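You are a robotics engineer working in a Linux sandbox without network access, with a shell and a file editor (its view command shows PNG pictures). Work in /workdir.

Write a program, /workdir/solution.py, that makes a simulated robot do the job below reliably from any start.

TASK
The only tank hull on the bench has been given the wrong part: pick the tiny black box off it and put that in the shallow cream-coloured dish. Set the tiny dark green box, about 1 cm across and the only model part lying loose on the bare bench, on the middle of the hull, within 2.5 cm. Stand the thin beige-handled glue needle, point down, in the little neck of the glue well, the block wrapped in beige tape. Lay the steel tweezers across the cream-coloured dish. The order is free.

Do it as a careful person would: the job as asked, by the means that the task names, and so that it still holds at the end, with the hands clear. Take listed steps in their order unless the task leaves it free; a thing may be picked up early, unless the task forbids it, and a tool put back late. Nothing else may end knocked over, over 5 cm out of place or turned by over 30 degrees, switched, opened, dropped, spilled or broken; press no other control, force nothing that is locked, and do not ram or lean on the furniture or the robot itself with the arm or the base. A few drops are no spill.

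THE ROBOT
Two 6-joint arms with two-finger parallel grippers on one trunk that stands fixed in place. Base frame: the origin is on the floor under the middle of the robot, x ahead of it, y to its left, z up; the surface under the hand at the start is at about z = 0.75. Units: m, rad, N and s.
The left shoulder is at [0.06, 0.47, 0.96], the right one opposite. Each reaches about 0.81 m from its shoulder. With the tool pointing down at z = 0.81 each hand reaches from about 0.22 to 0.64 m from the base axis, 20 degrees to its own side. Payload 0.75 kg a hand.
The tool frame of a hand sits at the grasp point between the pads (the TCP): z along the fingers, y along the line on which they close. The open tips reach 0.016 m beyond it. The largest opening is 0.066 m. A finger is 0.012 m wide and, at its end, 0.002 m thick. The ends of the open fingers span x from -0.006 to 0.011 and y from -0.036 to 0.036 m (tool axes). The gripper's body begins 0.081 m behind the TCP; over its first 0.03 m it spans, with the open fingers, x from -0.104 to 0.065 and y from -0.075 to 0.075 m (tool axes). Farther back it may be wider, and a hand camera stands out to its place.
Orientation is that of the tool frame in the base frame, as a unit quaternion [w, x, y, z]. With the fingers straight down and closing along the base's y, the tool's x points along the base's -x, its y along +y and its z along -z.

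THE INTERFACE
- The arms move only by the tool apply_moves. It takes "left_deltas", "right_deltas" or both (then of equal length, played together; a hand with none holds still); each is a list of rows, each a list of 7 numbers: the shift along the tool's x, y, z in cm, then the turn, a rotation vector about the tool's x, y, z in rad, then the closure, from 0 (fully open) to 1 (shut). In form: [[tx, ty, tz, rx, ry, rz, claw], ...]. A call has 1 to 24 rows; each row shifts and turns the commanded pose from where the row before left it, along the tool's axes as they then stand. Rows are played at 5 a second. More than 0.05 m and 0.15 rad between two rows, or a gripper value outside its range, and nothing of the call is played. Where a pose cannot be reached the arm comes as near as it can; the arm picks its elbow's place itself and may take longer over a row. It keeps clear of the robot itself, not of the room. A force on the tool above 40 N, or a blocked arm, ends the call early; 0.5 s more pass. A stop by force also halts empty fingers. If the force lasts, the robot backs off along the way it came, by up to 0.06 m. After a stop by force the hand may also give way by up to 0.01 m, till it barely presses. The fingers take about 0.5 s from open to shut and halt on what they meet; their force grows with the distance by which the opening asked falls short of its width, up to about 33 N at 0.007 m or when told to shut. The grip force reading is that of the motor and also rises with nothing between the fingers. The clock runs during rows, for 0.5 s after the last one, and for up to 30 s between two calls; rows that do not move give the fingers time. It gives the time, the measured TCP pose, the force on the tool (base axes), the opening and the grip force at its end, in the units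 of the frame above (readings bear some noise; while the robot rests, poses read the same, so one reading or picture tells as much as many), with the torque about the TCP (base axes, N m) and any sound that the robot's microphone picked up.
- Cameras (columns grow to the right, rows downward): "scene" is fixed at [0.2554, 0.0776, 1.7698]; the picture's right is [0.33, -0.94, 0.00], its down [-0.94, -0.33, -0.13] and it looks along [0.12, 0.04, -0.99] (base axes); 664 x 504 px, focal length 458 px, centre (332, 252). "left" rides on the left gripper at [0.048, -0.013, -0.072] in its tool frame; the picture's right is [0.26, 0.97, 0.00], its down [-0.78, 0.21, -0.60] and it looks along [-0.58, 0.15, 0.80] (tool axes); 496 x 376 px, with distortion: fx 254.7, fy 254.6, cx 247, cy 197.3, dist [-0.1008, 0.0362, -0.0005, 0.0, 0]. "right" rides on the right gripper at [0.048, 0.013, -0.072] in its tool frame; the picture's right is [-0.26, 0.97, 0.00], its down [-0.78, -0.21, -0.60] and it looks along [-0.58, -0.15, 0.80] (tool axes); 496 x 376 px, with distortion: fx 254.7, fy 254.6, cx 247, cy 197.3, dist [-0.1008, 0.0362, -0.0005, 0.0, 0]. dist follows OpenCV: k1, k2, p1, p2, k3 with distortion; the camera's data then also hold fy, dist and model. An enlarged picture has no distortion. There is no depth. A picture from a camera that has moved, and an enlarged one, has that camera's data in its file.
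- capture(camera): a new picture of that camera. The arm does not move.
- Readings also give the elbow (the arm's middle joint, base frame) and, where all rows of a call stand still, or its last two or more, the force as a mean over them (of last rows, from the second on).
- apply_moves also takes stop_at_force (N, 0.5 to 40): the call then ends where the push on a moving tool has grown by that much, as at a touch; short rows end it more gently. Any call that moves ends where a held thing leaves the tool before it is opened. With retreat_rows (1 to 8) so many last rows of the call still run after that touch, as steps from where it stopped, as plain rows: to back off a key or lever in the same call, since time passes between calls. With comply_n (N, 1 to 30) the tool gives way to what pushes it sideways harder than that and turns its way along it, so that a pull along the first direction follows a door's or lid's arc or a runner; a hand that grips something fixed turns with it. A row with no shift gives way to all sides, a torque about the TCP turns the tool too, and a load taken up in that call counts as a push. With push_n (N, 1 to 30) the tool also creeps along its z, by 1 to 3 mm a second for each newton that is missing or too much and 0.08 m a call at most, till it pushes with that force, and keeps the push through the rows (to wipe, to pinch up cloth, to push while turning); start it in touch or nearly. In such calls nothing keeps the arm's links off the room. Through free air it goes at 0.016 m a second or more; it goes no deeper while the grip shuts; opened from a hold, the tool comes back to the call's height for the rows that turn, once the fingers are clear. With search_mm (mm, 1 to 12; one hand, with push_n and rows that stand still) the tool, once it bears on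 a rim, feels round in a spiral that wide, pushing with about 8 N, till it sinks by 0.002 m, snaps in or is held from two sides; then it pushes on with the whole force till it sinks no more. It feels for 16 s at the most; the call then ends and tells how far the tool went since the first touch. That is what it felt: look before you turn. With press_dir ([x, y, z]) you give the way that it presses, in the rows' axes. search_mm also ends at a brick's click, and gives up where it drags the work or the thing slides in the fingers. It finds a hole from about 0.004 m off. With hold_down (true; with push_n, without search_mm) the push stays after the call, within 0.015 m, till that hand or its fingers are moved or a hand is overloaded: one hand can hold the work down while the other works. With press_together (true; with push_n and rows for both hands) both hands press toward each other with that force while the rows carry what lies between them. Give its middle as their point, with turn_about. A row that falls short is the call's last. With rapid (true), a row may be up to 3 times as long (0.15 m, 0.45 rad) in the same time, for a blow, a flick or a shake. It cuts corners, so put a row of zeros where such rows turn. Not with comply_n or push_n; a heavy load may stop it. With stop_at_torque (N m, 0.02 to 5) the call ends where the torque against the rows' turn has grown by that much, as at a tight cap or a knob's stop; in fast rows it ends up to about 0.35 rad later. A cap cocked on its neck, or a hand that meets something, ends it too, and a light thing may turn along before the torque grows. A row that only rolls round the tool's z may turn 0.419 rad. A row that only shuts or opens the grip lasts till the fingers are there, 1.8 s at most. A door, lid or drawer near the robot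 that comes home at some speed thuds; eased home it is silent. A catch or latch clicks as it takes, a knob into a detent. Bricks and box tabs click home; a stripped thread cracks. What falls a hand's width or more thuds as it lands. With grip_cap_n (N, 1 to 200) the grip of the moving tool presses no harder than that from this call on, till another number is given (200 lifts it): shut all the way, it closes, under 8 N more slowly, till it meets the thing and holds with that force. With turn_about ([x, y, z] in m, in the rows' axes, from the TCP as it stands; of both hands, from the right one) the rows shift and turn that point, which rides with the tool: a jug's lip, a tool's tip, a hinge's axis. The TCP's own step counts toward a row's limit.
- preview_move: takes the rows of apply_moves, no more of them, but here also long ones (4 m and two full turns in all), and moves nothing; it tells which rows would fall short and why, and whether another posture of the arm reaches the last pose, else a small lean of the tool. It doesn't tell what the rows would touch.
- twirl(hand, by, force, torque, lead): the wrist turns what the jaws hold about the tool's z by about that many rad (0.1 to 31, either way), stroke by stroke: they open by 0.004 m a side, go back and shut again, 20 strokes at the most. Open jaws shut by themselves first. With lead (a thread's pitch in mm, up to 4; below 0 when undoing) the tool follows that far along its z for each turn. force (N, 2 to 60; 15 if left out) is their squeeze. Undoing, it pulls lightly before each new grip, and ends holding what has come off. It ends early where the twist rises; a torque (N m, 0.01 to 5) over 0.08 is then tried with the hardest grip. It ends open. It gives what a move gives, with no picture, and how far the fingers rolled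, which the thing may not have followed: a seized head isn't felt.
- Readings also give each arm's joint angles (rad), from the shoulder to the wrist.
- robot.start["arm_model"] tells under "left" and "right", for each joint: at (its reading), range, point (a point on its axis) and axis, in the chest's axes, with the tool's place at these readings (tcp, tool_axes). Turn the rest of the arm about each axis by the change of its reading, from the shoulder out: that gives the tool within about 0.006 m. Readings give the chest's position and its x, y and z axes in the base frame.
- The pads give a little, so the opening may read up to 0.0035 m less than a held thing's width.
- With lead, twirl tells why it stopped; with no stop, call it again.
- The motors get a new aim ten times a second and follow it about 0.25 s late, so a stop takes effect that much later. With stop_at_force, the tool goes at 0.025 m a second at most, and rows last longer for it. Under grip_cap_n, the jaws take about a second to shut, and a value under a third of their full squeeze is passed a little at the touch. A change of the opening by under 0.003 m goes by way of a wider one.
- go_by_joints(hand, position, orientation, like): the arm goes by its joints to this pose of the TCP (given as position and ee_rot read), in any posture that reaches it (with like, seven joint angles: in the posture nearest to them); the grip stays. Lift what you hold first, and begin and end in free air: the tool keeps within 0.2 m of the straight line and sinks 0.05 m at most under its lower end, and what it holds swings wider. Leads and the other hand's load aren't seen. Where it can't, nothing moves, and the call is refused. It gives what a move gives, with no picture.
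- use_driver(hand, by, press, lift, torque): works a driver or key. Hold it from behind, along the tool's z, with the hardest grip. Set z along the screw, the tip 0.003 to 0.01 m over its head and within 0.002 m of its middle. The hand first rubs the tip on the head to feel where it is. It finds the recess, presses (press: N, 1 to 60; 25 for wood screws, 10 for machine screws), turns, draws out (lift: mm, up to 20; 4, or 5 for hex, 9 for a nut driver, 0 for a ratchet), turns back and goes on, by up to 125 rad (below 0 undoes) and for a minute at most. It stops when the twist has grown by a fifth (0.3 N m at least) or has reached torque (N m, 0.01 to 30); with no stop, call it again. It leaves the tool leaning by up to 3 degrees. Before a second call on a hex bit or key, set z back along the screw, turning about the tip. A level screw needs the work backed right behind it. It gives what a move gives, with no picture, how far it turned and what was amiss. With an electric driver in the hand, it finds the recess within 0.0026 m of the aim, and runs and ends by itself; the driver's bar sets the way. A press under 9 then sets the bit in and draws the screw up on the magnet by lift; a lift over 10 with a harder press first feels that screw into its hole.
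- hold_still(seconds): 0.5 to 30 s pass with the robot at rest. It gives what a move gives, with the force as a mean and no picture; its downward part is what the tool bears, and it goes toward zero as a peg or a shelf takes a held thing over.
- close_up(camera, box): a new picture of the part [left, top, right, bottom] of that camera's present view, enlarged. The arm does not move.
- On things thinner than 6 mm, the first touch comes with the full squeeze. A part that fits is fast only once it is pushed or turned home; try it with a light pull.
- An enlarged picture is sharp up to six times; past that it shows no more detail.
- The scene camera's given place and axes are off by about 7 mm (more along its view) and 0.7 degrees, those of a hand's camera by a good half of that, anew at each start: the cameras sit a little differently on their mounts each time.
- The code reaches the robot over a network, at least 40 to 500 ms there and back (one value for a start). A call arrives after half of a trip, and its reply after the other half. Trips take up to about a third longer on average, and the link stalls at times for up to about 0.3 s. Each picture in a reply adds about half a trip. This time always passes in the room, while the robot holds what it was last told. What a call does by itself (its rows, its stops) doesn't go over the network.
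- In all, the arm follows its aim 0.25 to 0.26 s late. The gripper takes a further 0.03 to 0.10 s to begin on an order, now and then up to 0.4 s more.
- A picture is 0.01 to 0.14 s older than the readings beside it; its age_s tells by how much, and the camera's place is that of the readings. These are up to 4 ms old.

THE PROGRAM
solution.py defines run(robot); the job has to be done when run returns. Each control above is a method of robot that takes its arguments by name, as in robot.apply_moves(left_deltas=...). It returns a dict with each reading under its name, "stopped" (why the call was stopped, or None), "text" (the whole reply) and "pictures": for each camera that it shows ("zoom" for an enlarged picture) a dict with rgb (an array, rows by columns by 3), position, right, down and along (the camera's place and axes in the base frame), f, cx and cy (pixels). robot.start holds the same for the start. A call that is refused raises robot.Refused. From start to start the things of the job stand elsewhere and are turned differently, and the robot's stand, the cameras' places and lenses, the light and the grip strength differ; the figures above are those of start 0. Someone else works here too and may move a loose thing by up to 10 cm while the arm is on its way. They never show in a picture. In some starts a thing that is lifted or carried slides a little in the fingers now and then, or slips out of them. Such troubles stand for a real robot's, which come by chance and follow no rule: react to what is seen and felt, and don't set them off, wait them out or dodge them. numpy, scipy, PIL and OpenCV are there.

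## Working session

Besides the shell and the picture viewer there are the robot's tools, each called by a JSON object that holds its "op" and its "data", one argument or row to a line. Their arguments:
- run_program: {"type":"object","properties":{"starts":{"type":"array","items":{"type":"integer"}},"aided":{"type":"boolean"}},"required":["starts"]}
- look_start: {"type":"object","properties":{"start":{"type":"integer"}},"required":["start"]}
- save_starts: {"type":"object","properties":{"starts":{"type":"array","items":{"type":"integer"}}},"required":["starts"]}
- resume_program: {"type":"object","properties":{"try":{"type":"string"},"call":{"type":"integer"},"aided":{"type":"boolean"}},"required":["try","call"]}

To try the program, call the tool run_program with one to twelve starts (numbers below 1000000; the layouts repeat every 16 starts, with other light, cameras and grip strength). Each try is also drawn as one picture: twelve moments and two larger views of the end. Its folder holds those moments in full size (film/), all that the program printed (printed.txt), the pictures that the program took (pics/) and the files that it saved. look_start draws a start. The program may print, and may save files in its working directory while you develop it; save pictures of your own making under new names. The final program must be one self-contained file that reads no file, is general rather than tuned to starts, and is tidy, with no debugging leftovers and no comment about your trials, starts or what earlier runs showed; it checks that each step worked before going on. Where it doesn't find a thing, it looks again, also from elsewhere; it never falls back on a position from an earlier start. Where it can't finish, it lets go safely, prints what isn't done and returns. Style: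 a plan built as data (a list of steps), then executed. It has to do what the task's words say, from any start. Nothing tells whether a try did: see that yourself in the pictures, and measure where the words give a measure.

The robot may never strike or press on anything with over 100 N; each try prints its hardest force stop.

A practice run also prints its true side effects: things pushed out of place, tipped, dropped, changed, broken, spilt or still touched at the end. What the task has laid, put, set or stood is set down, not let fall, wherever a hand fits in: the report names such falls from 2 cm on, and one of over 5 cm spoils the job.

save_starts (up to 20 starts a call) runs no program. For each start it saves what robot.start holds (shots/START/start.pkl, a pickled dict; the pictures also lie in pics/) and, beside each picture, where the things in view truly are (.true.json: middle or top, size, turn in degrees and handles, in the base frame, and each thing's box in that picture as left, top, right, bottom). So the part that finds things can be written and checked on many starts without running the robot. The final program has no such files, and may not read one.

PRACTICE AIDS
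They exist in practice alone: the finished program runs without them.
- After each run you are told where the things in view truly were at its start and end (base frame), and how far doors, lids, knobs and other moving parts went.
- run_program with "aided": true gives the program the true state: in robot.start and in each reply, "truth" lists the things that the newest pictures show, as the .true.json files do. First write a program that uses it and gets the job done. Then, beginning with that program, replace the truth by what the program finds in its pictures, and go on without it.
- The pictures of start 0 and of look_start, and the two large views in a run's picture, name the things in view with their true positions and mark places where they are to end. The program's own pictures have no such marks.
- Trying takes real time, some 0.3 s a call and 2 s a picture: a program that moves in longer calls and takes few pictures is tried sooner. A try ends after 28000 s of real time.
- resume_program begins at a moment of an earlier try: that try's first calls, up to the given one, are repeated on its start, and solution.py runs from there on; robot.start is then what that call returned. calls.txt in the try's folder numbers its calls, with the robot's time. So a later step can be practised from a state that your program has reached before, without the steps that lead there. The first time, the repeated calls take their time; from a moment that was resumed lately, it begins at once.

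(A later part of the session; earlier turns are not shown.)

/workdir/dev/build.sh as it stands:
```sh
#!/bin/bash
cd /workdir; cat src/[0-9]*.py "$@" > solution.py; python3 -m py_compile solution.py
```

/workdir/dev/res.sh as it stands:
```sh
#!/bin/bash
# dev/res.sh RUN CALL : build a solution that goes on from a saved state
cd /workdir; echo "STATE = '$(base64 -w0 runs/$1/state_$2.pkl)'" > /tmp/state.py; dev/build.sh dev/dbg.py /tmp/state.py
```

{"op": "run_program", "data": {
  "starts": [224,225,226,227,228,229,230,231,232,233],
  "aided": false
}}

```text
start 224: the program ran to its end; ended at 425 s after 251 calls; force stops 0; side effects: none; picture: runs/045_start224/film.png
truly, at the start (base frame, m): glue needle middle [0.32, 0.136, 0.752], turned 0.0 degrees; taped glue well middle [0.327, 0.0, 0.769], turned -90.0 degrees; stowage box middle [0.43, 0.17, 0.765], turned -90.0 degrees; dish flaps top [0.495, 0.288, 0.751], turned 132.0 degrees; stowage box middle [0.388, 0.277, 0.751], turned -45.0 degrees; glue-stained reject hull middle [0.43, 0.17, 0.759], turned 0.0 degrees; steel tweezers middle [0.668, 0.197, 0.754], turned 152.0 degrees; taped flap dish middle [0.495, 0.288, 0.756], turned 132.0 degrees; lid middle [0.474, -0.002, 0.868], turned 70.0 degrees; lid middle [0.5, 0.05, 0.878], turned -134.0 degrees; black dipping cap middle [0.274, 0.023, 0.754], turned -90.0 degrees; hook dish middle [0.261, -0.063, 0.757], turned -90.0 degrees; glue bottle middle [0.474, -0.002, 0.811], turned 70.0 degrees; glue remover bottle middle [0.5, 0.05, 0.816], turned -134.0 degrees; wheel dish middle [0.407, -0.079, 0.757], turned -90.0 degrees; spare wheel middle [0.423, -0.055, 0.753], turned -90.0 degrees
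truly, at the end (base frame, m): glue needle middle [0.323, 0.008, 0.788], turned -21.0 degrees; taped glue well middle [0.327, 0.0, 0.769], turned -90.0 degrees; dish flaps top [0.496, 0.288, 0.751], turned 132.0 degrees; stowage box middle [0.434, 0.17, 0.765], turned 90.0 degrees; glue-stained reject hull middle [0.436, 0.17, 0.759], turned 0.0 degrees; steel tweezers middle [0.496, 0.29, 0.766], turned 180.0 degrees; taped flap dish middle [0.496, 0.288, 0.756], turned 132.0 degrees; counting scale middle [0.31, -0.68, 0.759], turned -87.0 degrees; reject bin middle [0.555, -0.47, 0.813], turned -90.0 degrees; counting scale tare button middle [0.227, -0.739, 0.769], slid to -0.0 (shut 0.0, open 0.002); hatch dish middle [0.286, -0.221, 0.757], turned -90.0 degrees; masking tape middle [0.605, -0.32, 0.762], turned -90.0 degrees; dial middle [0.59, 0.71, 0.798], turned to 0.0 degrees (shut 0.0, open 355.0); plate dish middle [0.33, -0.134, 0.757], turned -90.0 degrees
truly, parts that move: dial turns from 0 (shut) to 355 (open) degrees: 0 at the start, 0 to 0 on the way, 0 at the end; tweezer arm turns from 0 (shut) to 6 (open) degrees: -0 at the start, -0 to 6.1 on the way, -0 at the end; counting scale tare button slides from 0 (shut) to 2 (open) mm: -0 at the start, -0 to -0 on the way, -0 at the end
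Done: put the black box in the dish
Done: set the green box on the middle of the hull
Done: lay the tweezers across the dish
Done: stand the needle in the glue well

start 225: the program ran to its end; ended at 499 s after 297 calls; force stops 0; side effects: none; picture: runs/045_start225/film.png
truly, at the start (base frame, m): glue needle middle [0.32, 0.136, 0.752], turned 0.0 degrees; taped glue well middle [0.327, 0.0, 0.769], turned -90.0 degrees; stowage box middle [0.43, 0.17, 0.765], turned -90.0 degrees; dish flaps top [0.485, 0.325, 0.751], turned 75.0 degrees; glue-stained reject hull middle [0.43, 0.17, 0.759], turned 0.0 degrees; steel tweezers middle [0.626, 0.149, 0.754], turned 23.0 degrees; taped flap dish middle [0.485, 0.325, 0.756], turned 75.0 degrees; lid middle [0.474, -0.002, 0.868], turned 70.0 degrees; lid middle [0.5, 0.05, 0.878], turned -134.0 degrees; glue bottle middle [0.474, -0.002, 0.811], turned 70.0 degrees; hatch cover middle [0.383, -0.066, 0.752], turned -90.0 degrees; hatch cover middle [0.395, -0.06, 0.752], turned -50.0 degrees; hatch cover middle [0.387, -0.082, 0.755], turned 110.0 degrees; hatch cover middle [0.404, -0.069, 0.755], turned -20.0 degrees; glue remover bottle middle [0.5, 0.05, 0.816], turned -134.0 degrees; wheel dish middle [0.407, -0.079, 0.757], turned -90.0 degrees
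truly, at the end (base frame, m): glue needle middle [0.329, 0.002, 0.788], turned 67.0 degrees; taped glue well middle [0.327, 0.0, 0.769], turned -90.0 degrees; dish flaps top [0.485, 0.325, 0.751], turned 75.0 degrees; stowage box middle [0.431, 0.167, 0.765], turned 90.0 degrees; glue-stained reject hull middle [0.434, 0.17, 0.759], turned 0.0 degrees; steel tweezers middle [0.484, 0.322, 0.767], turned -45.0 degrees; taped flap dish middle [0.485, 0.325, 0.756], turned 75.0 degrees; counting scale middle [0.31, -0.68, 0.759], turned -87.0 degrees; counting scale tare button middle [0.227, -0.739, 0.769], slid to -0.0 (shut 0.0, open 0.002); reject bin middle [0.555, -0.47, 0.813], turned -90.0 degrees; drying fan plug middle [0.423, 0.985, 0.86], turned 90.0 degrees; hatch dish middle [0.286, -0.221, 0.757], turned -90.0 degrees; dial middle [0.59, 0.71, 0.798], turned to 0.0 degrees (shut 0.0, open 355.0); masking tape middle [0.605, -0.32, 0.762], turned -90.0 degrees
truly, parts that move: dial turns from 0 (shut) to 355 (open) degrees: 0 at the start, 0 to 0 on the way, 0 at the end; tweezer arm turns from 0 (shut) to 6 (open) degrees: -0 at the start, -0 to 6.1 on the way, -0 at the end; counting scale tare button slides from 0 (shut) to 2 (open) mm: -0 at the start, -0 to -0 on the way, -0 at the end
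Done: put the black box in the dish
Done: set the green box on the middle of the hull
Done: lay the tweezers across the dish
Done: stand the needle in the glue well

start 226: the program ran to its end; ended at 399 s after 243 calls; force stops 0; side effects: none; picture: runs/045_start226/film.png
truly, at the start (base frame, m): glue needle middle [0.32, 0.136, 0.752], turned 0.0 degrees; taped glue well middle [0.366, 0.051, 0.769], turned 82.0 degrees; stowage box middle [0.43, 0.17, 0.765], turned -90.0 degrees; dish flaps top [0.397, 0.263, 0.751], turned -86.0 degrees; stowage box middle [0.32, 0.236, 0.751], turned 133.0 degrees; glue-stained reject hull middle [0.43, 0.17, 0.759], turned 0.0 degrees; steel tweezers middle [0.58, 0.132, 0.754], turned 153.0 degrees; taped flap dish middle [0.397, 0.263, 0.756], turned -86.0 degrees; lid middle [0.474, -0.002, 0.868], turned 70.0 degrees; lid middle [0.5, 0.05, 0.878], turned -134.0 degrees; glue bottle middle [0.474, -0.002, 0.811], turned 70.0 degrees; hatch cover middle [0.383, -0.066, 0.752], turned -90.0 degrees; hatch cover middle [0.387, -0.082, 0.755], turned 110.0 degrees; hatch cover middle [0.395, -0.06, 0.752], turned -50.0 degrees; hatch cover middle [0.404, -0.069, 0.755], turned -20.0 degrees; hatch cover middle [0.396, -0.092, 0.755], turned -80.0 degrees
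truly, at the end (base frame, m): glue needle middle [0.365, 0.042, 0.788], turned 24.0 degrees; taped glue well middle [0.366, 0.051, 0.769], turned 82.0 degrees; dish flaps top [0.399, 0.265, 0.751], turned -86.0 degrees; stowage box middle [0.421, 0.169, 0.765], turned 91.0 degrees; glue-stained reject hull middle [0.425, 0.17, 0.759], turned 0.0 degrees; steel tweezers middle [0.399, 0.266, 0.766], turned 180.0 degrees; taped flap dish middle [0.399, 0.265, 0.756], turned -86.0 degrees; counting scale middle [0.31, -0.68, 0.759], turned -87.0 degrees; reject bin middle [0.555, -0.47, 0.813], turned -90.0 degrees; counting scale tare button middle [0.227, -0.739, 0.769], slid to -0.0 (shut 0.0, open 0.002); hatch dish middle [0.286, -0.221, 0.757], turned -90.0 degrees; masking tape middle [0.605, -0.32, 0.762], turned -90.0 degrees; plate dish middle [0.33, -0.134, 0.757], turned -90.0 degrees
truly, parts that move: dial turns from 0 (shut) to 355 (open) degrees: 0 at the start, 0 to 0 on the way, 0 at the end; tweezer arm turns from 0 (shut) to 6 (open) degrees: -0 at the start, -0 to 6.1 on the way, -0 at the end; counting scale tare button slides from 0 (shut) to 2 (open) mm: -0 at the start, -0 to -0 on the way, -0 at the end
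Done: put the black box in the dish
Done: set the green box on the middle of the hull
Done: lay the tweezers across the dish
Done: stand the needle in the glue well

start 227: the program ran to its end; ended at 508 s after 277 calls; force stops 0; side effects: none; picture: runs/045_start227/film.png
truly, at the start (base frame, m): glue needle middle [0.32, 0.136, 0.752], turned 0.0 degrees; taped glue well middle [0.327, 0.0, 0.769], turned -90.0 degrees; stowage box middle [0.43, 0.17, 0.765], turned -90.0 degrees; dish flaps top [0.412, 0.349, 0.751], turned -116.0 degrees; glue-stained reject hull middle [0.43, 0.17, 0.759], turned 0.0 degrees; steel tweezers middle [0.636, 0.14, 0.754], turned 144.0 degrees; taped flap dish middle [0.412, 0.349, 0.756], turned -116.0 degrees; black dipping cap middle [0.274, 0.023, 0.754], turned -90.0 degrees; lid middle [0.474, -0.002, 0.868], turned 70.0 degrees; lid middle [0.5, 0.05, 0.878], turned -134.0 degrees; hook dish middle [0.261, -0.062, 0.757], turned -90.0 degrees; glue bottle middle [0.474, -0.002, 0.811], turned 70.0 degrees; hatch cover middle [0.383, -0.066, 0.752], turned -90.0 degrees; hatch cover middle [0.387, -0.082, 0.755], turned 110.0 degrees; glue remover bottle middle [0.5, 0.05, 0.816], turned -134.0 degrees; spare wheel middle [0.423, -0.055, 0.753], turned -90.0 degrees
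truly, at the end (base frame, m): glue needle middle [0.329, 0.008, 0.788], turned 24.0 degrees; taped glue well middle [0.327, 0.0, 0.769], turned -90.0 degrees; stowage box middle [0.391, 0.342, 0.753], turned 165.0 degrees; dish flaps top [0.413, 0.352, 0.751], turned -116.0 degrees; stowage box middle [0.425, 0.168, 0.765], turned 91.0 degrees; glue-stained reject hull middle [0.429, 0.171, 0.759], turned 0.0 degrees; steel tweezers middle [0.415, 0.354, 0.767], turned 105.0 degrees; taped flap dish middle [0.413, 0.352, 0.756], turned -116.0 degrees; counting scale middle [0.31, -0.68, 0.759], turned -87.0 degrees; counting scale tare button middle [0.227, -0.739, 0.769], slid to -0.0 (shut 0.0, open 0.002); reject bin middle [0.555, -0.47, 0.813], turned -90.0 degrees; hatch dish middle [0.286, -0.22, 0.757], turned -90.0 degrees; masking tape middle [0.605, -0.32, 0.762], turned -90.0 degrees
truly, parts that move: counting scale tare button slides from 0 (shut) to 2 (open) mm: -0 at the start, -0 to -0 on the way, -0 at the end; dial turns from 0 (shut) to 355 (open) degrees: 0 at the start, 0 to 0 on the way, 0 at the end; tweezer arm turns from 0 (shut) to 6 (open) degrees: -0 at the start, -0 to 6.1 on the way, -0 at the end
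Done: put the black box in the dish
Done: set the green box on the middle of the hull
Done: lay the tweezers across the dish
Done: stand the needle in the glue well

start 228: the program ran to its end; ended at 430 s after 271 calls; force stops 0; side effects: none; picture: runs/045_start228/film.png
truly, at the start (base frame, m): glue needle middle [0.32, 0.136, 0.752], turned 0.0 degrees; taped glue well middle [0.327, 0.0, 0.769], turned -90.0 degrees; stowage box middle [0.43, 0.17, 0.765], turned -90.0 degrees; dish flaps top [0.553, 0.357, 0.751], turned -124.0 degrees; stowage box middle [0.316, 0.278, 0.751], turned -37.0 degrees; glue-stained reject hull middle [0.43, 0.17, 0.759], turned 0.0 degrees; steel tweezers middle [0.656, 0.238, 0.754], turned -97.0 degrees; taped flap dish middle [0.553, 0.357, 0.756], turned -124.0 degrees; lid middle [0.474, -0.002, 0.868], turned 70.0 degrees; lid middle [0.5, 0.05, 0.878], turned -134.0 degrees; glue bottle middle [0.474, -0.002, 0.811], turned 70.0 degrees; hatch cover middle [0.383, -0.066, 0.752], turned -90.0 degrees; hatch cover middle [0.395, -0.06, 0.752], turned -50.0 degrees; hatch cover middle [0.387, -0.082, 0.755], turned 110.0 degrees; hatch cover middle [0.404, -0.069, 0.755], turned -20.0 degrees; wheel dish middle [0.407, -0.079, 0.757], turned -90.0 degrees
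truly, at the end (base frame, m): glue needle middle [0.322, 0.007, 0.789], turned 45.0 degrees; taped glue well middle [0.327, 0.0, 0.769], turned -90.0 degrees; stowage box middle [0.531, 0.358, 0.753], turned 165.0 degrees; dish flaps top [0.553, 0.354, 0.751], turned -123.0 degrees; stowage box middle [0.43, 0.17, 0.765], turned 91.0 degrees; glue-stained reject hull middle [0.433, 0.169, 0.759], turned 0.0 degrees; steel tweezers middle [0.55, 0.352, 0.766], turned -44.0 degrees; taped flap dish middle [0.553, 0.354, 0.756], turned -123.0 degrees; counting scale middle [0.31, -0.68, 0.759], turned -87.0 degrees; reject bin middle [0.555, -0.47, 0.813], turned -90.0 degrees; counting scale tare button middle [0.227, -0.739, 0.769], slid to -0.0 (shut 0.0, open 0.002); hatch dish middle [0.286, -0.221, 0.757], turned -90.0 degrees; masking tape middle [0.605, -0.32, 0.762], turned -90.0 degrees
truly, parts that move: counting scale tare button slides from 0 (shut) to 2 (open) mm: -0 at the start, -0 to -0 on the way, -0 at the end; dial turns from 0 (shut) to 355 (open) degrees: 0 at the start, 0 to 0 on the way, 0 at the end; tweezer arm turns from 0 (shut) to 6 (open) degrees: -0 at the start, -0 to 6.1 on the way, -0 at the end
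Done: put the black box in the dish
Done: set the green box on the middle of the hull
Done: lay the tweezers across the dish
Done: stand the needle in the glue well

start 229: the program ran to its end; ended at 426 s after 257 calls; force stops 0; side effects: none; picture: runs/045_start229/film.png
truly, at the start (base frame, m): glue needle middle [0.32, 0.136, 0.752], turned 0.0 degrees; taped glue well middle [0.327, 0.0, 0.769], turned -90.0 degrees; stowage box middle [0.43, 0.17, 0.765], turned -90.0 degrees; dish flaps top [0.557, 0.276, 0.751], turned 151.0 degrees; stowage box middle [0.288, 0.228, 0.751], turned 104.0 degrees; glue-stained reject hull middle [0.43, 0.17, 0.759], turned 0.0 degrees; steel tweezers middle [0.443, 0.113, 0.754], turned 175.0 degrees; taped flap dish middle [0.557, 0.276, 0.756], turned 151.0 degrees; lid middle [0.474, -0.002, 0.868], turned 70.0 degrees; black dipping cap middle [0.274, 0.023, 0.754], turned -90.0 degrees; lid middle [0.5, 0.05, 0.878], turned -134.0 degrees; hook dish middle [0.261, -0.063, 0.757], turned -90.0 degrees; hatch cover middle [0.383, -0.066, 0.752], turned -90.0 degrees; glue bottle middle [0.474, -0.002, 0.811], turned 70.0 degrees; hatch cover middle [0.395, -0.06, 0.752], turned -50.0 degrees; hatch cover middle [0.387, -0.082, 0.755], turned 110.0 degrees
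truly, at the end (base frame, m): glue needle middle [0.322, 0.007, 0.788], turned 54.0 degrees; taped glue well middle [0.327, 0.0, 0.769], turned -90.0 degrees; stowage box middle [0.56, 0.301, 0.753], turned 165.0 degrees; dish flaps top [0.558, 0.278, 0.751], turned 151.0 degrees; stowage box middle [0.434, 0.172, 0.765], turned -90.0 degrees; glue-stained reject hull middle [0.437, 0.17, 0.759], turned 0.0 degrees; steel tweezers middle [0.561, 0.28, 0.767], turned 61.0 degrees; taped flap dish middle [0.558, 0.278, 0.756], turned 151.0 degrees; counting scale middle [0.31, -0.68, 0.759], turned -87.0 degrees; reject bin middle [0.555, -0.47, 0.813], turned -90.0 degrees; counting scale tare button middle [0.227, -0.739, 0.769], slid to -0.0 (shut 0.0, open 0.002); hatch dish middle [0.286, -0.221, 0.757], turned -90.0 degrees; masking tape middle [0.605, -0.32, 0.762], turned -90.0 degrees
truly, parts that move: dial turns from 0 (shut) to 355 (open) degrees: 0 at the start, 0 to 0 on the way, 0 at the end; tweezer arm turns from 0 (shut) to 6 (open) degrees: -0 at the start, -0 to 6.1 on the way, -0 at the end; counting scale tare button slides from 0 (shut) to 2 (open) mm: -0 at the start, -0 to -0 on the way, -0 at the end
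Done: put the black box in the dish
Done: set the green box on the middle of the hull
Done: lay the tweezers across the dish
Done: stand the needle in the glue well

start 230: the program ran to its end; ended at 482 s after 281 calls; force stops 0; side effects: none; picture: runs/045_start230/film.png
truly, at the start (base frame, m): glue needle middle [0.32, 0.136, 0.752], turned 0.0 degrees; taped glue well middle [0.327, 0.0, 0.769], turned -90.0 degrees; stowage box middle [0.43, 0.17, 0.765], turned -90.0 degrees; dish flaps top [0.5, 0.289, 0.751], turned -61.0 degrees; glue-stained reject hull middle [0.43, 0.17, 0.759], turned 0.0 degrees; steel tweezers middle [0.478, 0.12, 0.754], turned -177.0 degrees; taped flap dish middle [0.5, 0.289, 0.756], turned -61.0 degrees; lid middle [0.474, -0.002, 0.868], turned 70.0 degrees; lid middle [0.5, 0.05, 0.878], turned -134.0 degrees; glue bottle middle [0.474, -0.002, 0.811], turned 70.0 degrees; hatch cover middle [0.383, -0.066, 0.752], turned -90.0 degrees; hatch cover middle [0.387, -0.082, 0.755], turned 110.0 degrees; hatch cover middle [0.395, -0.06, 0.752], turned -50.0 degrees; hatch cover middle [0.404, -0.069, 0.755], turned -20.0 degrees; wheel dish middle [0.407, -0.079, 0.757], turned -90.0 degrees; hatch cover middle [0.396, -0.092, 0.755], turned -80.0 degrees
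truly, at the end (base frame, m): glue needle middle [0.322, 0.004, 0.788], turned 172.0 degrees; taped glue well middle [0.327, 0.0, 0.769], turned -90.0 degrees; dish flaps top [0.501, 0.29, 0.751], turned -61.0 degrees; stowage box middle [0.429, 0.169, 0.765], turned 90.0 degrees; glue-stained reject hull middle [0.431, 0.17, 0.759], turned 0.0 degrees; steel tweezers middle [0.503, 0.293, 0.767], turned 121.0 degrees; taped flap dish middle [0.501, 0.29, 0.756], turned -61.0 degrees; counting scale middle [0.31, -0.68, 0.759], turned -87.0 degrees; reject bin middle [0.555, -0.47, 0.813], turned -90.0 degrees; counting scale tare button middle [0.227, -0.739, 0.769], slid to -0.0 (shut 0.0, open 0.002); hatch dish middle [0.286, -0.221, 0.757], turned -90.0 degrees; masking tape middle [0.605, -0.32, 0.762], turned -90.0 degrees
truly, parts that move: tweezer arm turns from 0 (shut) to 6 (open) degrees: -0 at the start, -0 to 6.1 on the way, -0 at the end; dial turns from 0 (shut) to 355 (open) degrees: 0 at the start, 0 to 0 on the way, 0 at the end; counting scale tare button slides from 0 (shut) to 2 (open) mm: -0 at the start, -0 to -0 on the way, -0 at the end
Trouble: the fingers do not hold the needle
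Done: put the black box in the dish
Done: set the green box on the middle of the hull
Done: lay the tweezers across the dish
Done: stand the needle in the glue well

start 231: the program ran to its end; ended at 491 s after 273 calls; force stops 0; side effects: none; picture: runs/045_start231/film.png
truly, at the start (base frame, m): taped glue well middle [0.327, 0.0, 0.769], turned -90.0 degrees; stowage box middle [0.43, 0.17, 0.765], turned -90.0 degrees; dish flaps top [0.623, 0.279, 0.751], turned -75.0 degrees; glue-stained reject hull middle [0.43, 0.17, 0.759], turned 0.0 degrees; steel tweezers middle [0.647, 0.142, 0.754], turned 149.0 degrees; taped flap dish middle [0.623, 0.279, 0.756], turned -75.0 degrees; lid middle [0.474, -0.002, 0.868], turned 70.0 degrees; lid middle [0.5, 0.05, 0.878], turned -134.0 degrees; glue bottle middle [0.474, -0.002, 0.811], turned 70.0 degrees; hatch cover middle [0.387, -0.082, 0.755], turned 110.0 degrees; hatch cover middle [0.383, -0.066, 0.752], turned -90.0 degrees; hatch cover middle [0.395, -0.06, 0.752], turned -50.0 degrees; hatch cover middle [0.404, -0.069, 0.755], turned -20.0 degrees; hatch cover middle [0.396, -0.092, 0.755], turned -80.0 degrees; wheel dish middle [0.407, -0.079, 0.757], turned -90.0 degrees; hatch cover middle [0.387, -0.093, 0.752], turned 30.0 degrees
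truly, at the end (base frame, m): glue needle middle [0.322, 0.004, 0.788], turned 42.0 degrees; taped glue well middle [0.327, 0.0, 0.769], turned -90.0 degrees; dish flaps top [0.622, 0.28, 0.751], turned -75.0 degrees; stowage box middle [0.427, 0.168, 0.765], turned -89.0 degrees; glue-stained reject hull middle [0.432, 0.167, 0.759], turned 0.0 degrees; steel tweezers middle [0.622, 0.283, 0.767], turned 150.0 degrees; taped flap dish middle [0.622, 0.28, 0.756], turned -75.0 degrees; counting scale middle [0.31, -0.68, 0.759], turned -87.0 degrees; counting scale tare button middle [0.227, -0.739, 0.769], slid to -0.0 (shut 0.0, open 0.002); reject bin middle [0.555, -0.47, 0.813], turned -90.0 degrees; drying fan plug middle [0.423, 0.985, 0.86], turned 90.0 degrees; hatch dish middle [0.286, -0.221, 0.757], turned -90.0 degrees; dial middle [0.59, 0.71, 0.798], turned to 0.0 degrees (shut 0.0, open 355.0); masking tape middle [0.605, -0.32, 0.762], turned -90.0 degrees
truly, parts that move: dial turns from 0 (shut) to 355 (open) degrees: 0 at the start, 0 to 0 on the way, 0 at the end; tweezer arm turns from 0 (shut) to 6 (open) degrees: -0 at the start, -0 to 6.1 on the way, -0 at the end; drying fan vanes turns from 0 (shut) to 180 (open) degrees: 0 at the start, 0 to 0 on the way, 0 at the end; drying fan speed dial turns from 0 (shut) to 120 (open) degrees: 0 at the start, 0 to 0 on the way, 0 at the end; counting scale tare button slides from 0 (shut) to 2 (open) mm: -0 at the start, -0 to -0 on the way, -0 at the end
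Done: put the black box in the dish
Done: set the green box on the middle of the hull
Done: lay the tweezers across the dish
Done: stand the needle in the glue well

start 232: the program ran to its end; ended at 832 s after 414 calls; force stops 0; side effects: none; picture: runs/045_start232/film.png
truly, at the start (base frame, m): glue needle middle [0.32, 0.136, 0.752], turned 0.0 degrees; taped glue well middle [0.327, 0.0, 0.769], turned -90.0 degrees; stowage box middle [0.43, 0.17, 0.765], turned -90.0 degrees; dish flaps top [0.634, 0.259, 0.751], turned 117.0 degrees; stowage box middle [0.286, 0.234, 0.751], turned -168.0 degrees; glue-stained reject hull middle [0.43, 0.17, 0.759], turned 0.0 degrees; steel tweezers middle [0.646, 0.118, 0.754], turned -125.0 degrees; taped flap dish middle [0.634, 0.259, 0.756], turned 117.0 degrees; lid middle [0.474, -0.002, 0.868], turned 70.0 degrees; lid middle [0.5, 0.05, 0.878], turned -134.0 degrees; black dipping cap middle [0.274, 0.023, 0.754], turned -90.0 degrees; hook dish middle [0.261, -0.063, 0.757], turned -90.0 degrees; glue bottle middle [0.474, -0.002, 0.811], turned 70.0 degrees; plate dish middle [0.33, -0.134, 0.757], turned -90.0 degrees; wheel dish middle [0.407, -0.079, 0.757], turned -90.0 degrees; glue remover bottle middle [0.5, 0.05, 0.816], turned -134.0 degrees
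truly, at the end (base frame, m): glue needle middle [0.285, 0.373, 0.752], turned -105.0 degrees; taped glue well middle [0.327, 0.0, 0.769], turned -90.0 degrees; dish flaps top [0.633, 0.256, 0.751], turned 117.0 degrees; stowage box middle [0.43, 0.168, 0.765], turned -88.0 degrees; glue-stained reject hull middle [0.433, 0.166, 0.759], turned 0.0 degrees; steel tweezers middle [0.629, 0.256, 0.767], turned -150.0 degrees; taped flap dish middle [0.633, 0.256, 0.756], turned 117.0 degrees; counting scale middle [0.31, -0.68, 0.759], turned -87.0 degrees; reject bin middle [0.555, -0.47, 0.813], turned -90.0 degrees; counting scale tare button middle [0.227, -0.739, 0.769], slid to -0.0 (shut 0.0, open 0.002); hatch dish middle [0.286, -0.221, 0.757], turned -90.0 degrees; masking tape middle [0.605, -0.32, 0.762], turned -90.0 degrees
truly, parts that move: tweezer arm turns from 0 (shut) to 6 (open) degrees: -0 at the start, -0 to 6.1 on the way, -0 at the end; drying fan vanes turns from 0 (shut) to 180 (open) degrees: 0 at the start, 0 to 0 on the way, 0 at the end; counting scale tare button slides from 0 (shut) to 2 (open) mm: -0 at the start, -0 to -0 on the way, -0 at the end
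Trouble: the tweezers lay awkwardly; now for a new grip
Trouble: the fingers do not hold the needle
Trouble: the left arm was stopped: out of reach
Trouble: the left arm was stopped: out of reach
Trouble: the left arm was stopped: out of reach
Trouble: the left arm was stopped: out of reach
Trouble: the left arm was stopped: out of reach
Done: put the black box in the dish
Done: set the green box on the middle of the hull
Done: lay the tweezers across the dish
Not done: stand the needle in the glue well

start 233: the program ran to its end; ended at 593 s after 314 calls; force stops 0; side effects: none; picture: runs/045_start233/film.png
truly, at the start (base frame, m): glue needle middle [0.32, 0.136, 0.752], turned 0.0 degrees; taped glue well middle [0.356, 0.043, 0.769], turned 4.0 degrees; stowage box middle [0.43, 0.17, 0.765], turned -90.0 degrees; dish flaps top [0.475, 0.369, 0.751], turned -158.0 degrees; glue-stained reject hull middle [0.43, 0.17, 0.759], turned 0.0 degrees; steel tweezers middle [0.641, 0.094, 0.754], turned 14.0 degrees; taped flap dish middle [0.475, 0.369, 0.756], turned -158.0 degrees; lid middle [0.474, -0.002, 0.868], turned 70.0 degrees; lid middle [0.5, 0.05, 0.878], turned -134.0 degrees; glue bottle middle [0.474, -0.002, 0.811], turned 70.0 degrees; hatch cover middle [0.383, -0.066, 0.752], turned -90.0 degrees; spare wheel middle [0.45, 0.35, 0.753], turned -158.0 degrees; hatch cover middle [0.387, -0.082, 0.755], turned 110.0 degrees; mud flap middle [0.472, 0.374, 0.752], turned 54.0 degrees; hatch cover middle [0.395, -0.06, 0.752], turned -50.0 degrees; mud flap middle [0.48, 0.385, 0.752], turned -122.0 degrees
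truly, at the end (base frame, m): glue needle middle [0.347, 0.044, 0.789], turned 26.0 degrees; taped glue well middle [0.356, 0.043, 0.769], turned 4.0 degrees; dish flaps top [0.476, 0.368, 0.751], turned -159.0 degrees; stowage box middle [0.435, 0.169, 0.765], turned -91.0 degrees; glue-stained reject hull middle [0.436, 0.169, 0.759], turned 0.0 degrees; steel tweezers middle [0.476, 0.363, 0.766], turned 16.0 degrees; taped flap dish middle [0.476, 0.368, 0.756], turned -159.0 degrees; counting scale middle [0.31, -0.68, 0.759], turned -87.0 degrees; reject bin middle [0.555, -0.47, 0.813], turned -90.0 degrees; counting scale tare button middle [0.227, -0.739, 0.769], slid to -0.0 (shut 0.0, open 0.002); hatch dish middle [0.286, -0.22, 0.757], turned -90.0 degrees; dial middle [0.59, 0.71, 0.798], turned to 0.0 degrees (shut 0.0, open 355.0); masking tape middle [0.605, -0.32, 0.762], turned -90.0 degrees; curing timer middle [0.59, 0.71, 0.767], turned -80.0 degrees
truly, parts that move: dial turns from 0 (shut) to 355 (open) degrees: 0 at the start, 0 to 0 on the way, 0 at the end; tweezer arm turns from 0 (shut) to 6 (open) degrees: -0 at the start, -0 to 6.1 on the way, -0 at the end; counting scale tare button slides from 0 (shut) to 2 (open) mm: -0 at the start, -0 to -0 on the way, -0 at the end
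Trouble: the tweezers lay awkwardly; now for a new grip
Done: put the black box in the dish
Done: set the green box on the middle of the hull
Done: lay the tweezers across the dish
Done: stand the needle in the glue well
```

```bash
cd /workdir && ls runs/045_start232 runs/045_start232/film | head -40; cat runs/045_start232/printed.txt; sed -n 255,414p runs/045_start232/calls.txt | awk '{printf "%s:%s:%s ", $1,$2,substr($4,1,7)}'; ls runs/045_start232/pics | tail -70 | tr '\n' ' '
```

```text
runs/045_start232:
calls.txt
film
film.png
pics
printed.txt
solution.py

runs/045_start232/film:
00_0s.png
01_43s.png
02_70s.png
03_135s.png
04_187s.png
05_266s.png
06_327s.png
07_450s.png
08_610s.png
09_729s.png
10_785s.png
11_832s.png
Trouble: the tweezers lay awkwardly; now for a new grip
Trouble: the fingers do not hold the needle
Trouble: the left arm was stopped: out of reach
Trouble: the left arm was stopped: out of reach
Trouble: the left arm was stopped: out of reach
Trouble: the left arm was stopped: out of reach
Trouble: the left arm was stopped: out of reach
Done: put the black box in the dish
Done: set the green box on the middle of the hull
Done: lay the tweezers across the dish
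Not done: stand the needle in the glue well
255:546.3:apply_m 256:549.4:apply_m 257:549.8:capture 258:550.3:close_u 259:550.8:close_u 260:551.3:close_u 261:551.9:close_u 262:552.4:close_u 263:552.9:close_u 264:553.5:close_u 265:554.0:close_u 266:554.6:close_u 267:565.8:apply_m 268:571.5:apply_m 269:573.4:apply_m 270:573.8:capture 271:574.3:close_u 272:579.4:apply_m 273:580.9:apply_m 274:582.7:apply_m 275:584.4:apply_m 276:586.0:apply_m 277:588.1:apply_m 278:589.4:apply_m 279:590.6:apply_m 280:591.9:apply_m 281:594.1:apply_m 282:596.0:apply_m 283:597.9:apply_m 284:599.1:apply_m 285:600.6:apply_m 286:602.1:apply_m 287:603.5:apply_m 288:604.8:apply_m 289:606.4:apply_m 290:608.5:apply_m 291:610.0:apply_m 292:611.8:apply_m 293:617.6:apply_m 294:620.0:apply_m 295:620.4:capture 296:620.9:close_u 297:621.5:close_u 298:622.0:close_u 299:622.5:close_u 300:623.1:close_u 301:623.6:close_u 302:624.1:close_u 303:624.7:close_u 304:625.2:close_u 305:639.6:apply_m 306:645.6:apply_m 307:647.5:apply_m 308:647.8:capture 309:648.3:close_u 310:653.5:apply_m 311:655.1:apply_m 312:657.0:apply_m 313:658.7:apply_m 314:660.3:apply_m 315:662.4:apply_m 316:663.6:apply_m 317:664.9:apply_m 318:666.2:apply_m 319:667.4:apply_m 320:669.7:apply_m 321:671.6:apply_m 322:673.2:apply_m 323:674.9:apply_m 324:676.9:apply_m 325:678.1:apply_m 326:679.8:apply_m 327:681.2:apply_m 328:683.5:apply_m 329:686.2:apply_m 330:688.8:apply_m 331:690.3:go_by_j 332:692.0:apply_m 333:693.0:go_by_j 334:694.5:apply_m 335:696.7:apply_m 336:698.2:go_by_j 337:702.7:apply_m 338:703.0:capture 339:703.5:close_u 340:704.1:close_u 341:704.6:close_u 342:705.1:close_u 343:705.7:close_u 344:706.2:close_u 345:706.8:close_u 346:707.3:close_u 347:707.8:close_u 348:717.2:apply_m 349:721.4:apply_m 350:722.4:go_by_j 351:723.9:apply_m 352:729.0:apply_m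 353:729.3:capture 354:729.9:close_u 355:730.4:close_u 356:731.0:close_u 357:731.5:close_u 358:732.0:close_u 359:732.5:close_u 360:733.1:close_u 361:733.6:close_u 362:734.1:close_u 363:744.2:apply_m 364:748.4:apply_m 365:749.5:go_by_j 366:750.9:apply_m 367:756.1:apply_m 368:756.5:capture 369:757.0:close_u 370:757.5:close_u 371:758.1:close_u 372:758.6:close_u 373:759.1:close_u 374:759.7:close_u 375:760.2:close_u 376:760.7:close_u 377:761.3:close_u 378:772.7:apply_m 379:776.6:apply_m 380:777.7:go_by_j 381:779.1:apply_m 382:784.2:apply_m 383:784.6:capture 384:785.1:close_u 385:785.6:close_u 386:786.2:close_u 387:786.7:close_u 388:787.2:close_u 389:787.8:close_u 390:788.3:close_u 391:788.8:close_u 392:789.4:close_u 393:799.2:apply_m 394:803.1:apply_m 395:804.2:go_by_j 396:805.7:apply_m 397:811.0:apply_m 398:812.6:apply_m 399:814.5:apply_m 400:815.7:apply_m 401:818.2:apply_m 402:820.5:apply_m 403:822.6:apply_m 404:826.6:apply_m 405:827.0:capture 406:827.5:close_u 407:828.0:close_u 408:828.6:close_u 409:829.1:close_u 410:829.6:close_u 411:830.1:close_u 412:830.7:close_u 413:831.2:close_u 414:831.7:close_u 398_zoom.json 398_zoom.png 399_zoom.json 399_zoom.png 400_zoom.json 400_zoom.png 401_zoom.json 401_zoom.png 402_zoom.json 402_zoom.png 408_scene.json 408_scene.png 409_zoom.json 409_zoom.png 410_zoom.json 410_zoom.png 411_zoom.json 411_zoom.png 412_zoom.json 412_zoom.png 413_zoom.json 413_zoom.png 414_zoom.json 414_zoom.png 415_zoom.json 415_zoom.png 416_zoom.json 416_zoom.png 417_zoom.json 417_zoom.png 423_scene.json 423_scene.png 424_zoom.json 424_zoom.png 425_zoom.json 425_zoom.png 426_zoom.json 426_zoom.png 427_zoom.json 427_zoom.png 428_zoom.json 428_zoom.png 429_zoom.json 429_zoom.png 430_zoom.json 430_zoom.png 431_zoom.json 431_zoom.png 432_zoom.json 432_zoom.png 446_scene.json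 446_scene.png 447_zoom.json 447_zoom.png 448_zoom.json 448_zoom.png 449_zoom.json 449_zoom.png 450_zoom.json 450_zoom.png 451_zoom.json 451_zoom.png 452_zoom.json 452_zoom.png 453_zoom.json 453_zoom.png 454_zoom.json 454_zoom.png 455_zoom.json 455_zoom.png 
```

View /workdir/runs/045_start232/film.png

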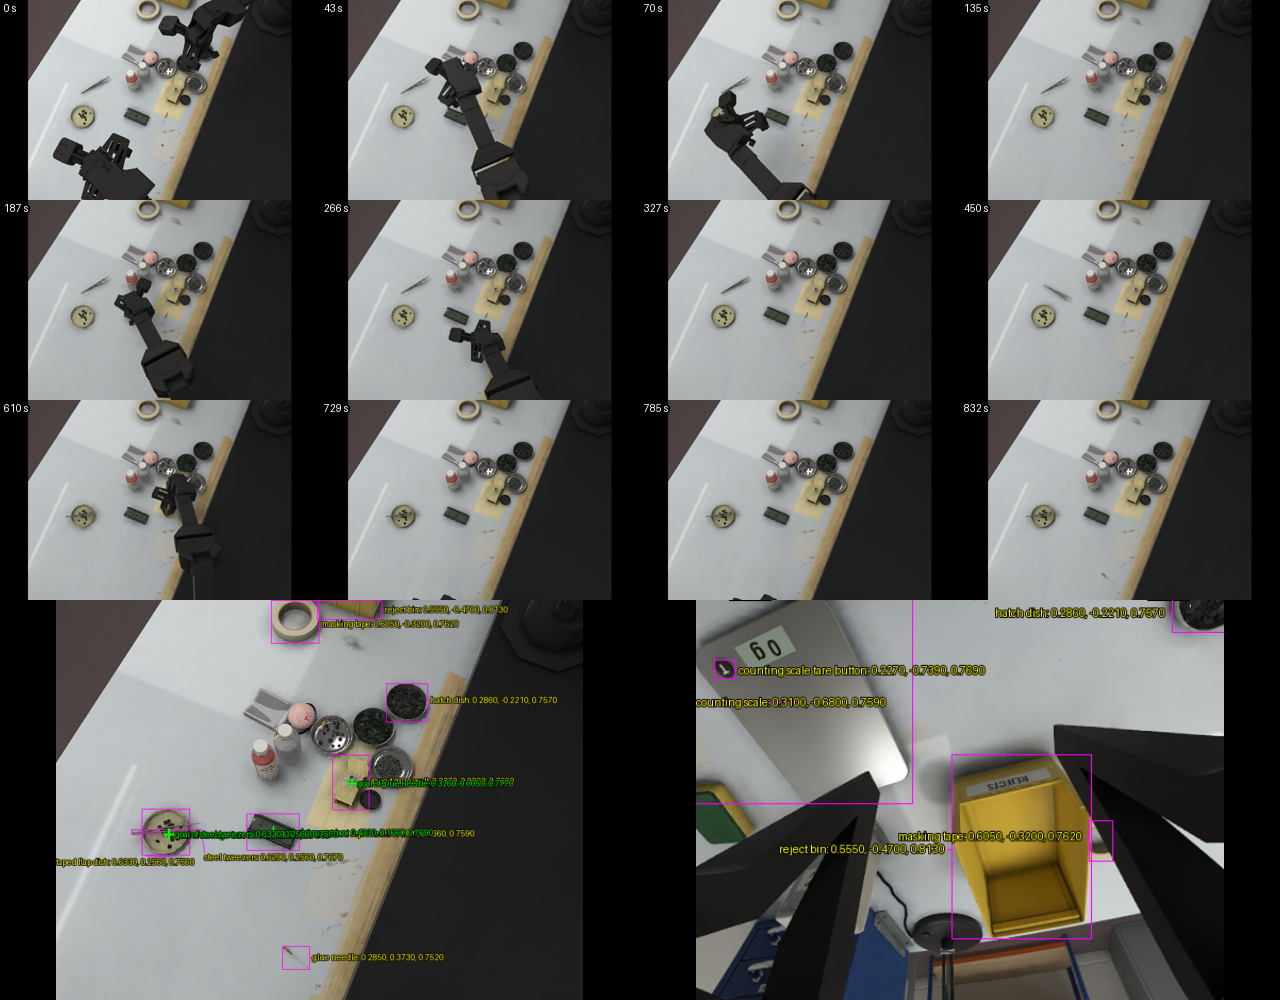

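```bash
cd /workdir && dev/build.sh dev/dbg.py && echo ok
```

```text
ok
```

{"op": "run_program", "data": {
  "starts": [232],
  "aided": false
}}

```text
start 232: the program ran to its end; ended at 651 s after 320 calls; force stops 0; side effects: none; picture: runs/046_start232/film.png
truly, at the start (base frame, m): glue needle middle [0.32, 0.136, 0.752], turned 0.0 degrees; taped glue well middle [0.327, 0.0, 0.769], turned -90.0 degrees; stowage box middle [0.43, 0.17, 0.765], turned -90.0 degrees; dish flaps top [0.634, 0.259, 0.751], turned 117.0 degrees; stowage box middle [0.286, 0.234, 0.751], turned -168.0 degrees; glue-stained reject hull middle [0.43, 0.17, 0.759], turned 0.0 degrees; steel tweezers middle [0.646, 0.118, 0.754], turned -125.0 degrees; taped flap dish middle [0.634, 0.259, 0.756], turned 117.0 degrees; lid middle [0.474, -0.002, 0.868], turned 70.0 degrees; lid middle [0.5, 0.05, 0.878], turned -134.0 degrees; black dipping cap middle [0.274, 0.023, 0.754], turned -90.0 degrees; hook dish middle [0.261, -0.063, 0.757], turned -90.0 degrees; glue bottle middle [0.474, -0.002, 0.811], turned 70.0 degrees; plate dish middle [0.33, -0.134, 0.757], turned -90.0 degrees; wheel dish middle [0.407, -0.079, 0.757], turned -90.0 degrees; glue remover bottle middle [0.5, 0.05, 0.816], turned -134.0 degrees
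truly, at the end (base frame, m): glue needle middle [0.329, 0.002, 0.788], turned 64.0 degrees; taped glue well middle [0.327, 0.0, 0.769], turned -90.0 degrees; dish flaps top [0.634, 0.259, 0.751], turned 117.0 degrees; stowage box middle [0.427, 0.17, 0.765], turned -87.0 degrees; glue-stained reject hull middle [0.43, 0.17, 0.759], turned 0.0 degrees; steel tweezers middle [0.628, 0.261, 0.767], turned -150.0 degrees; taped flap dish middle [0.634, 0.259, 0.756], turned 117.0 degrees; counting scale middle [0.31, -0.68, 0.759], turned -87.0 degrees; reject bin middle [0.555, -0.47, 0.813], turned -90.0 degrees; counting scale tare button middle [0.227, -0.739, 0.769], slid to -0.0 (shut 0.0, open 0.002); hatch dish middle [0.286, -0.221, 0.757], turned -90.0 degrees; masking tape middle [0.605, -0.32, 0.762], turned -90.0 degrees; plate dish middle [0.33, -0.134, 0.757], turned -90.0 degrees
truly, parts that move: tweezer arm turns from 0 (shut) to 6 (open) degrees: -0 at the start, -0 to 6.1 on the way, -0 at the end; drying fan vanes turns from 0 (shut) to 180 (open) degrees: 0 at the start, 0 to 0 on the way, 0 at the end; dial turns from 0 (shut) to 355 (open) degrees: 0 at the start, 0 to 0 on the way, 0 at the end; counting scale tare button slides from 0 (shut) to 2 (open) mm: -0 at the start, -0 to -0 on the way, -0 at the end
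Trouble: the tweezers lay awkwardly; now for a new grip
```

```bash
cd /workdir && ls runs/046_start232/*.pkl; grep -n -A32 '== needle' runs/046_start232/full.txt | cut -c1-150; grep cal runs/046_start232/full.txt | grep -v call; S=$(ls runs/046_start232/state_*.pkl | sed 's/.*_//;s/.pkl//' | sort -n | tail -2 | head -1); echo $S; dev/res.sh 046_start232 $S
```

```text
runs/046_start232/state_145.pkl
runs/046_start232/state_188.pkl
runs/046_start232/state_236.pkl
runs/046_start232/state_306.pkl
runs/046_start232/state_49.pkl
runs/046_start232/state_97.pkl
140:== needle 1 509.2
141-  axes [270. -22.   0.] [15, 0, 17] 0.06
142-  axes [270. -22.   0.] [15, 0, 17] 0.06
143-  see needle ([0.3224, 0.1155, 0.752], 90, 0.96, False)
144-  axes [270. -22.   0.] [15, 0, 17] 0.06
145-  axes [270. -22.   0.] [15, 0, 17] 0.06
146-  touch [0.6, 0.6, 0.6] 0.6 [-0.3 -0.2] [-0.3, -4.5, 12.3]
147-  skim [1.3, 1.1, 0.5] [-1.7, 2.0, 6.3]
148-  gap 0.0104 0.4 [ 0.7 -1.4  2.9] [ 0.2  0.5 -0.4]
149-  skim [0.1] [-6.4, 9.4, 4.9]
150-  gap 0.0068 1.1 [ 0.8 -0.9  2.5] [-0.3  0.1  0. ]
151-  skim [0.1] [-8.8, 12.1, 6.6]
152-  lean 0.0 5.8
153-  gap 0.003 14.2 [ 0.5 -0.7  2.6] [-0.5 -0.1 -0.1]
154-  gap 0.003 13.4
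155-  axes [-45.  68.   0.] [30, 0, 14] 0.02
156-  axes [-45.  68.   0.] [30, 0, 19] 0.02
157-  axes [-45.  68.   0.] [30, 0, 24] 0.02
158-  axes [-45.  68.   0.] [30, 0, 14] 0.02
159-  axes [-45.  68.   0.] [30, 0, 19] 0.02
160-  axes [-45.  68.   0.] [30, 0, 24] 0.02
161-  side 115 [ 1.  -0.7  0. ] 0.86 0.99
162-  side 50 [ 0.3 -0.1  0. ] 0.77 0.92
163-  needle [-0.1 -1.7  0.5] [-0.009  0.014 -1.   ] 0.5
164-  side 50 [0.3 0.  0. ] 0.77 0.93
165-  side 115 [ 1.  -0.6  0. ] 0.85 0.91
166-  needle [0.1 1.3 0. ] [ 0.009 -0.009  1.   ] 0.5
167-  tip [  0.3   2.8 -10.8]
168-  side 115 [ 1.3 -0.8  0. ] 0.67 0.95
169-  side 50 [0.4 0.2 0. ] 0.79 0.99
170-  needle [ 5.7 -3.9 -0.7] [-0.112  0.18  -0.977] 0.2
171--- call 306
172-  see hull ([0.4289, 0.1712, 0.763], 0, 1.0, '')
cal 654 [ 0.1 -0.2  0.4 -0.8 -1.   0.7]
cal [ 0.   0.2 -0.5 -0.  -0.3 -0.2]
236
```

{"op": "resume_program", "data": {
  "try": "045_start232",
  "call": 294
}}

```text
start 232: the program ran to its end; ended at 860 s after 137 calls; force stops 0; side effects: none; picture: runs/047_start232/film.png
truly, at the start (base frame, m): glue needle middle [0.32, 0.136, 0.752], turned 0.0 degrees; taped glue well middle [0.327, 0.0, 0.769], turned -90.0 degrees; stowage box middle [0.43, 0.17, 0.765], turned -90.0 degrees; dish flaps top [0.634, 0.259, 0.751], turned 117.0 degrees; stowage box middle [0.286, 0.234, 0.751], turned -168.0 degrees; glue-stained reject hull middle [0.43, 0.17, 0.759], turned 0.0 degrees; steel tweezers middle [0.646, 0.118, 0.754], turned -125.0 degrees; taped flap dish middle [0.634, 0.259, 0.756], turned 117.0 degrees; lid middle [0.474, -0.002, 0.868], turned 70.0 degrees; lid middle [0.5, 0.05, 0.878], turned -134.0 degrees; black dipping cap middle [0.274, 0.023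, 0.754], turned -90.0 degrees; hook dish middle [0.261, -0.063, 0.757], turned -90.0 degrees; glue bottle middle [0.474, -0.002, 0.811], turned 70.0 degrees; plate dish middle [0.33, -0.134, 0.757], turned -90.0 degrees; wheel dish middle [0.407, -0.079, 0.757], turned -90.0 degrees; glue remover bottle middle [0.5, 0.05, 0.816], turned -134.0 degrees
truly, at the end (base frame, m): glue needle middle [0.286, 0.373, 0.752], turned -105.0 degrees; taped glue well middle [0.327, 0.0, 0.769], turned -90.0 degrees; dish flaps top [0.633, 0.256, 0.751], turned 117.0 degrees; stowage box middle [0.43, 0.168, 0.765], turned -88.0 degrees; glue-stained reject hull middle [0.433, 0.166, 0.759], turned 0.0 degrees; steel tweezers middle [0.629, 0.256, 0.767], turned -150.0 degrees; taped flap dish middle [0.633, 0.256, 0.756], turned 117.0 degrees; counting scale middle [0.31, -0.68, 0.759], turned -87.0 degrees; reject bin middle [0.555, -0.47, 0.813], turned -90.0 degrees; counting scale tare button middle [0.227, -0.739, 0.769], slid to -0.0 (shut 0.0, open 0.002); hatch dish middle [0.286, -0.221, 0.757], turned -90.0 degrees; masking tape middle [0.605, -0.32, 0.762], turned -90.0 degrees
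truly, parts that move: tweezer arm turns from 0 (shut) to 6 (open) degrees: -0 at the start, -0 to 6.1 on the way, -0 at the end; drying fan vanes turns from 0 (shut) to 180 (open) degrees: 0 at the start, 0 to 0 on the way, 0 at the end; counting scale tare button slides from 0 (shut) to 2 (open) mm: -0 at the start, -0 to -0 on the way, -0 at the end
Trouble: the left arm was stopped: out of reach
Trouble: the left arm was stopped: out of reach
Trouble: the left arm was stopped: out of reach
Trouble: the left arm was stopped: out of reach
Trouble: the left arm was stopped: out of reach
Trouble: the left arm was stopped: out of reach
Trouble? no; placed [True, True, np.True_, False]
```

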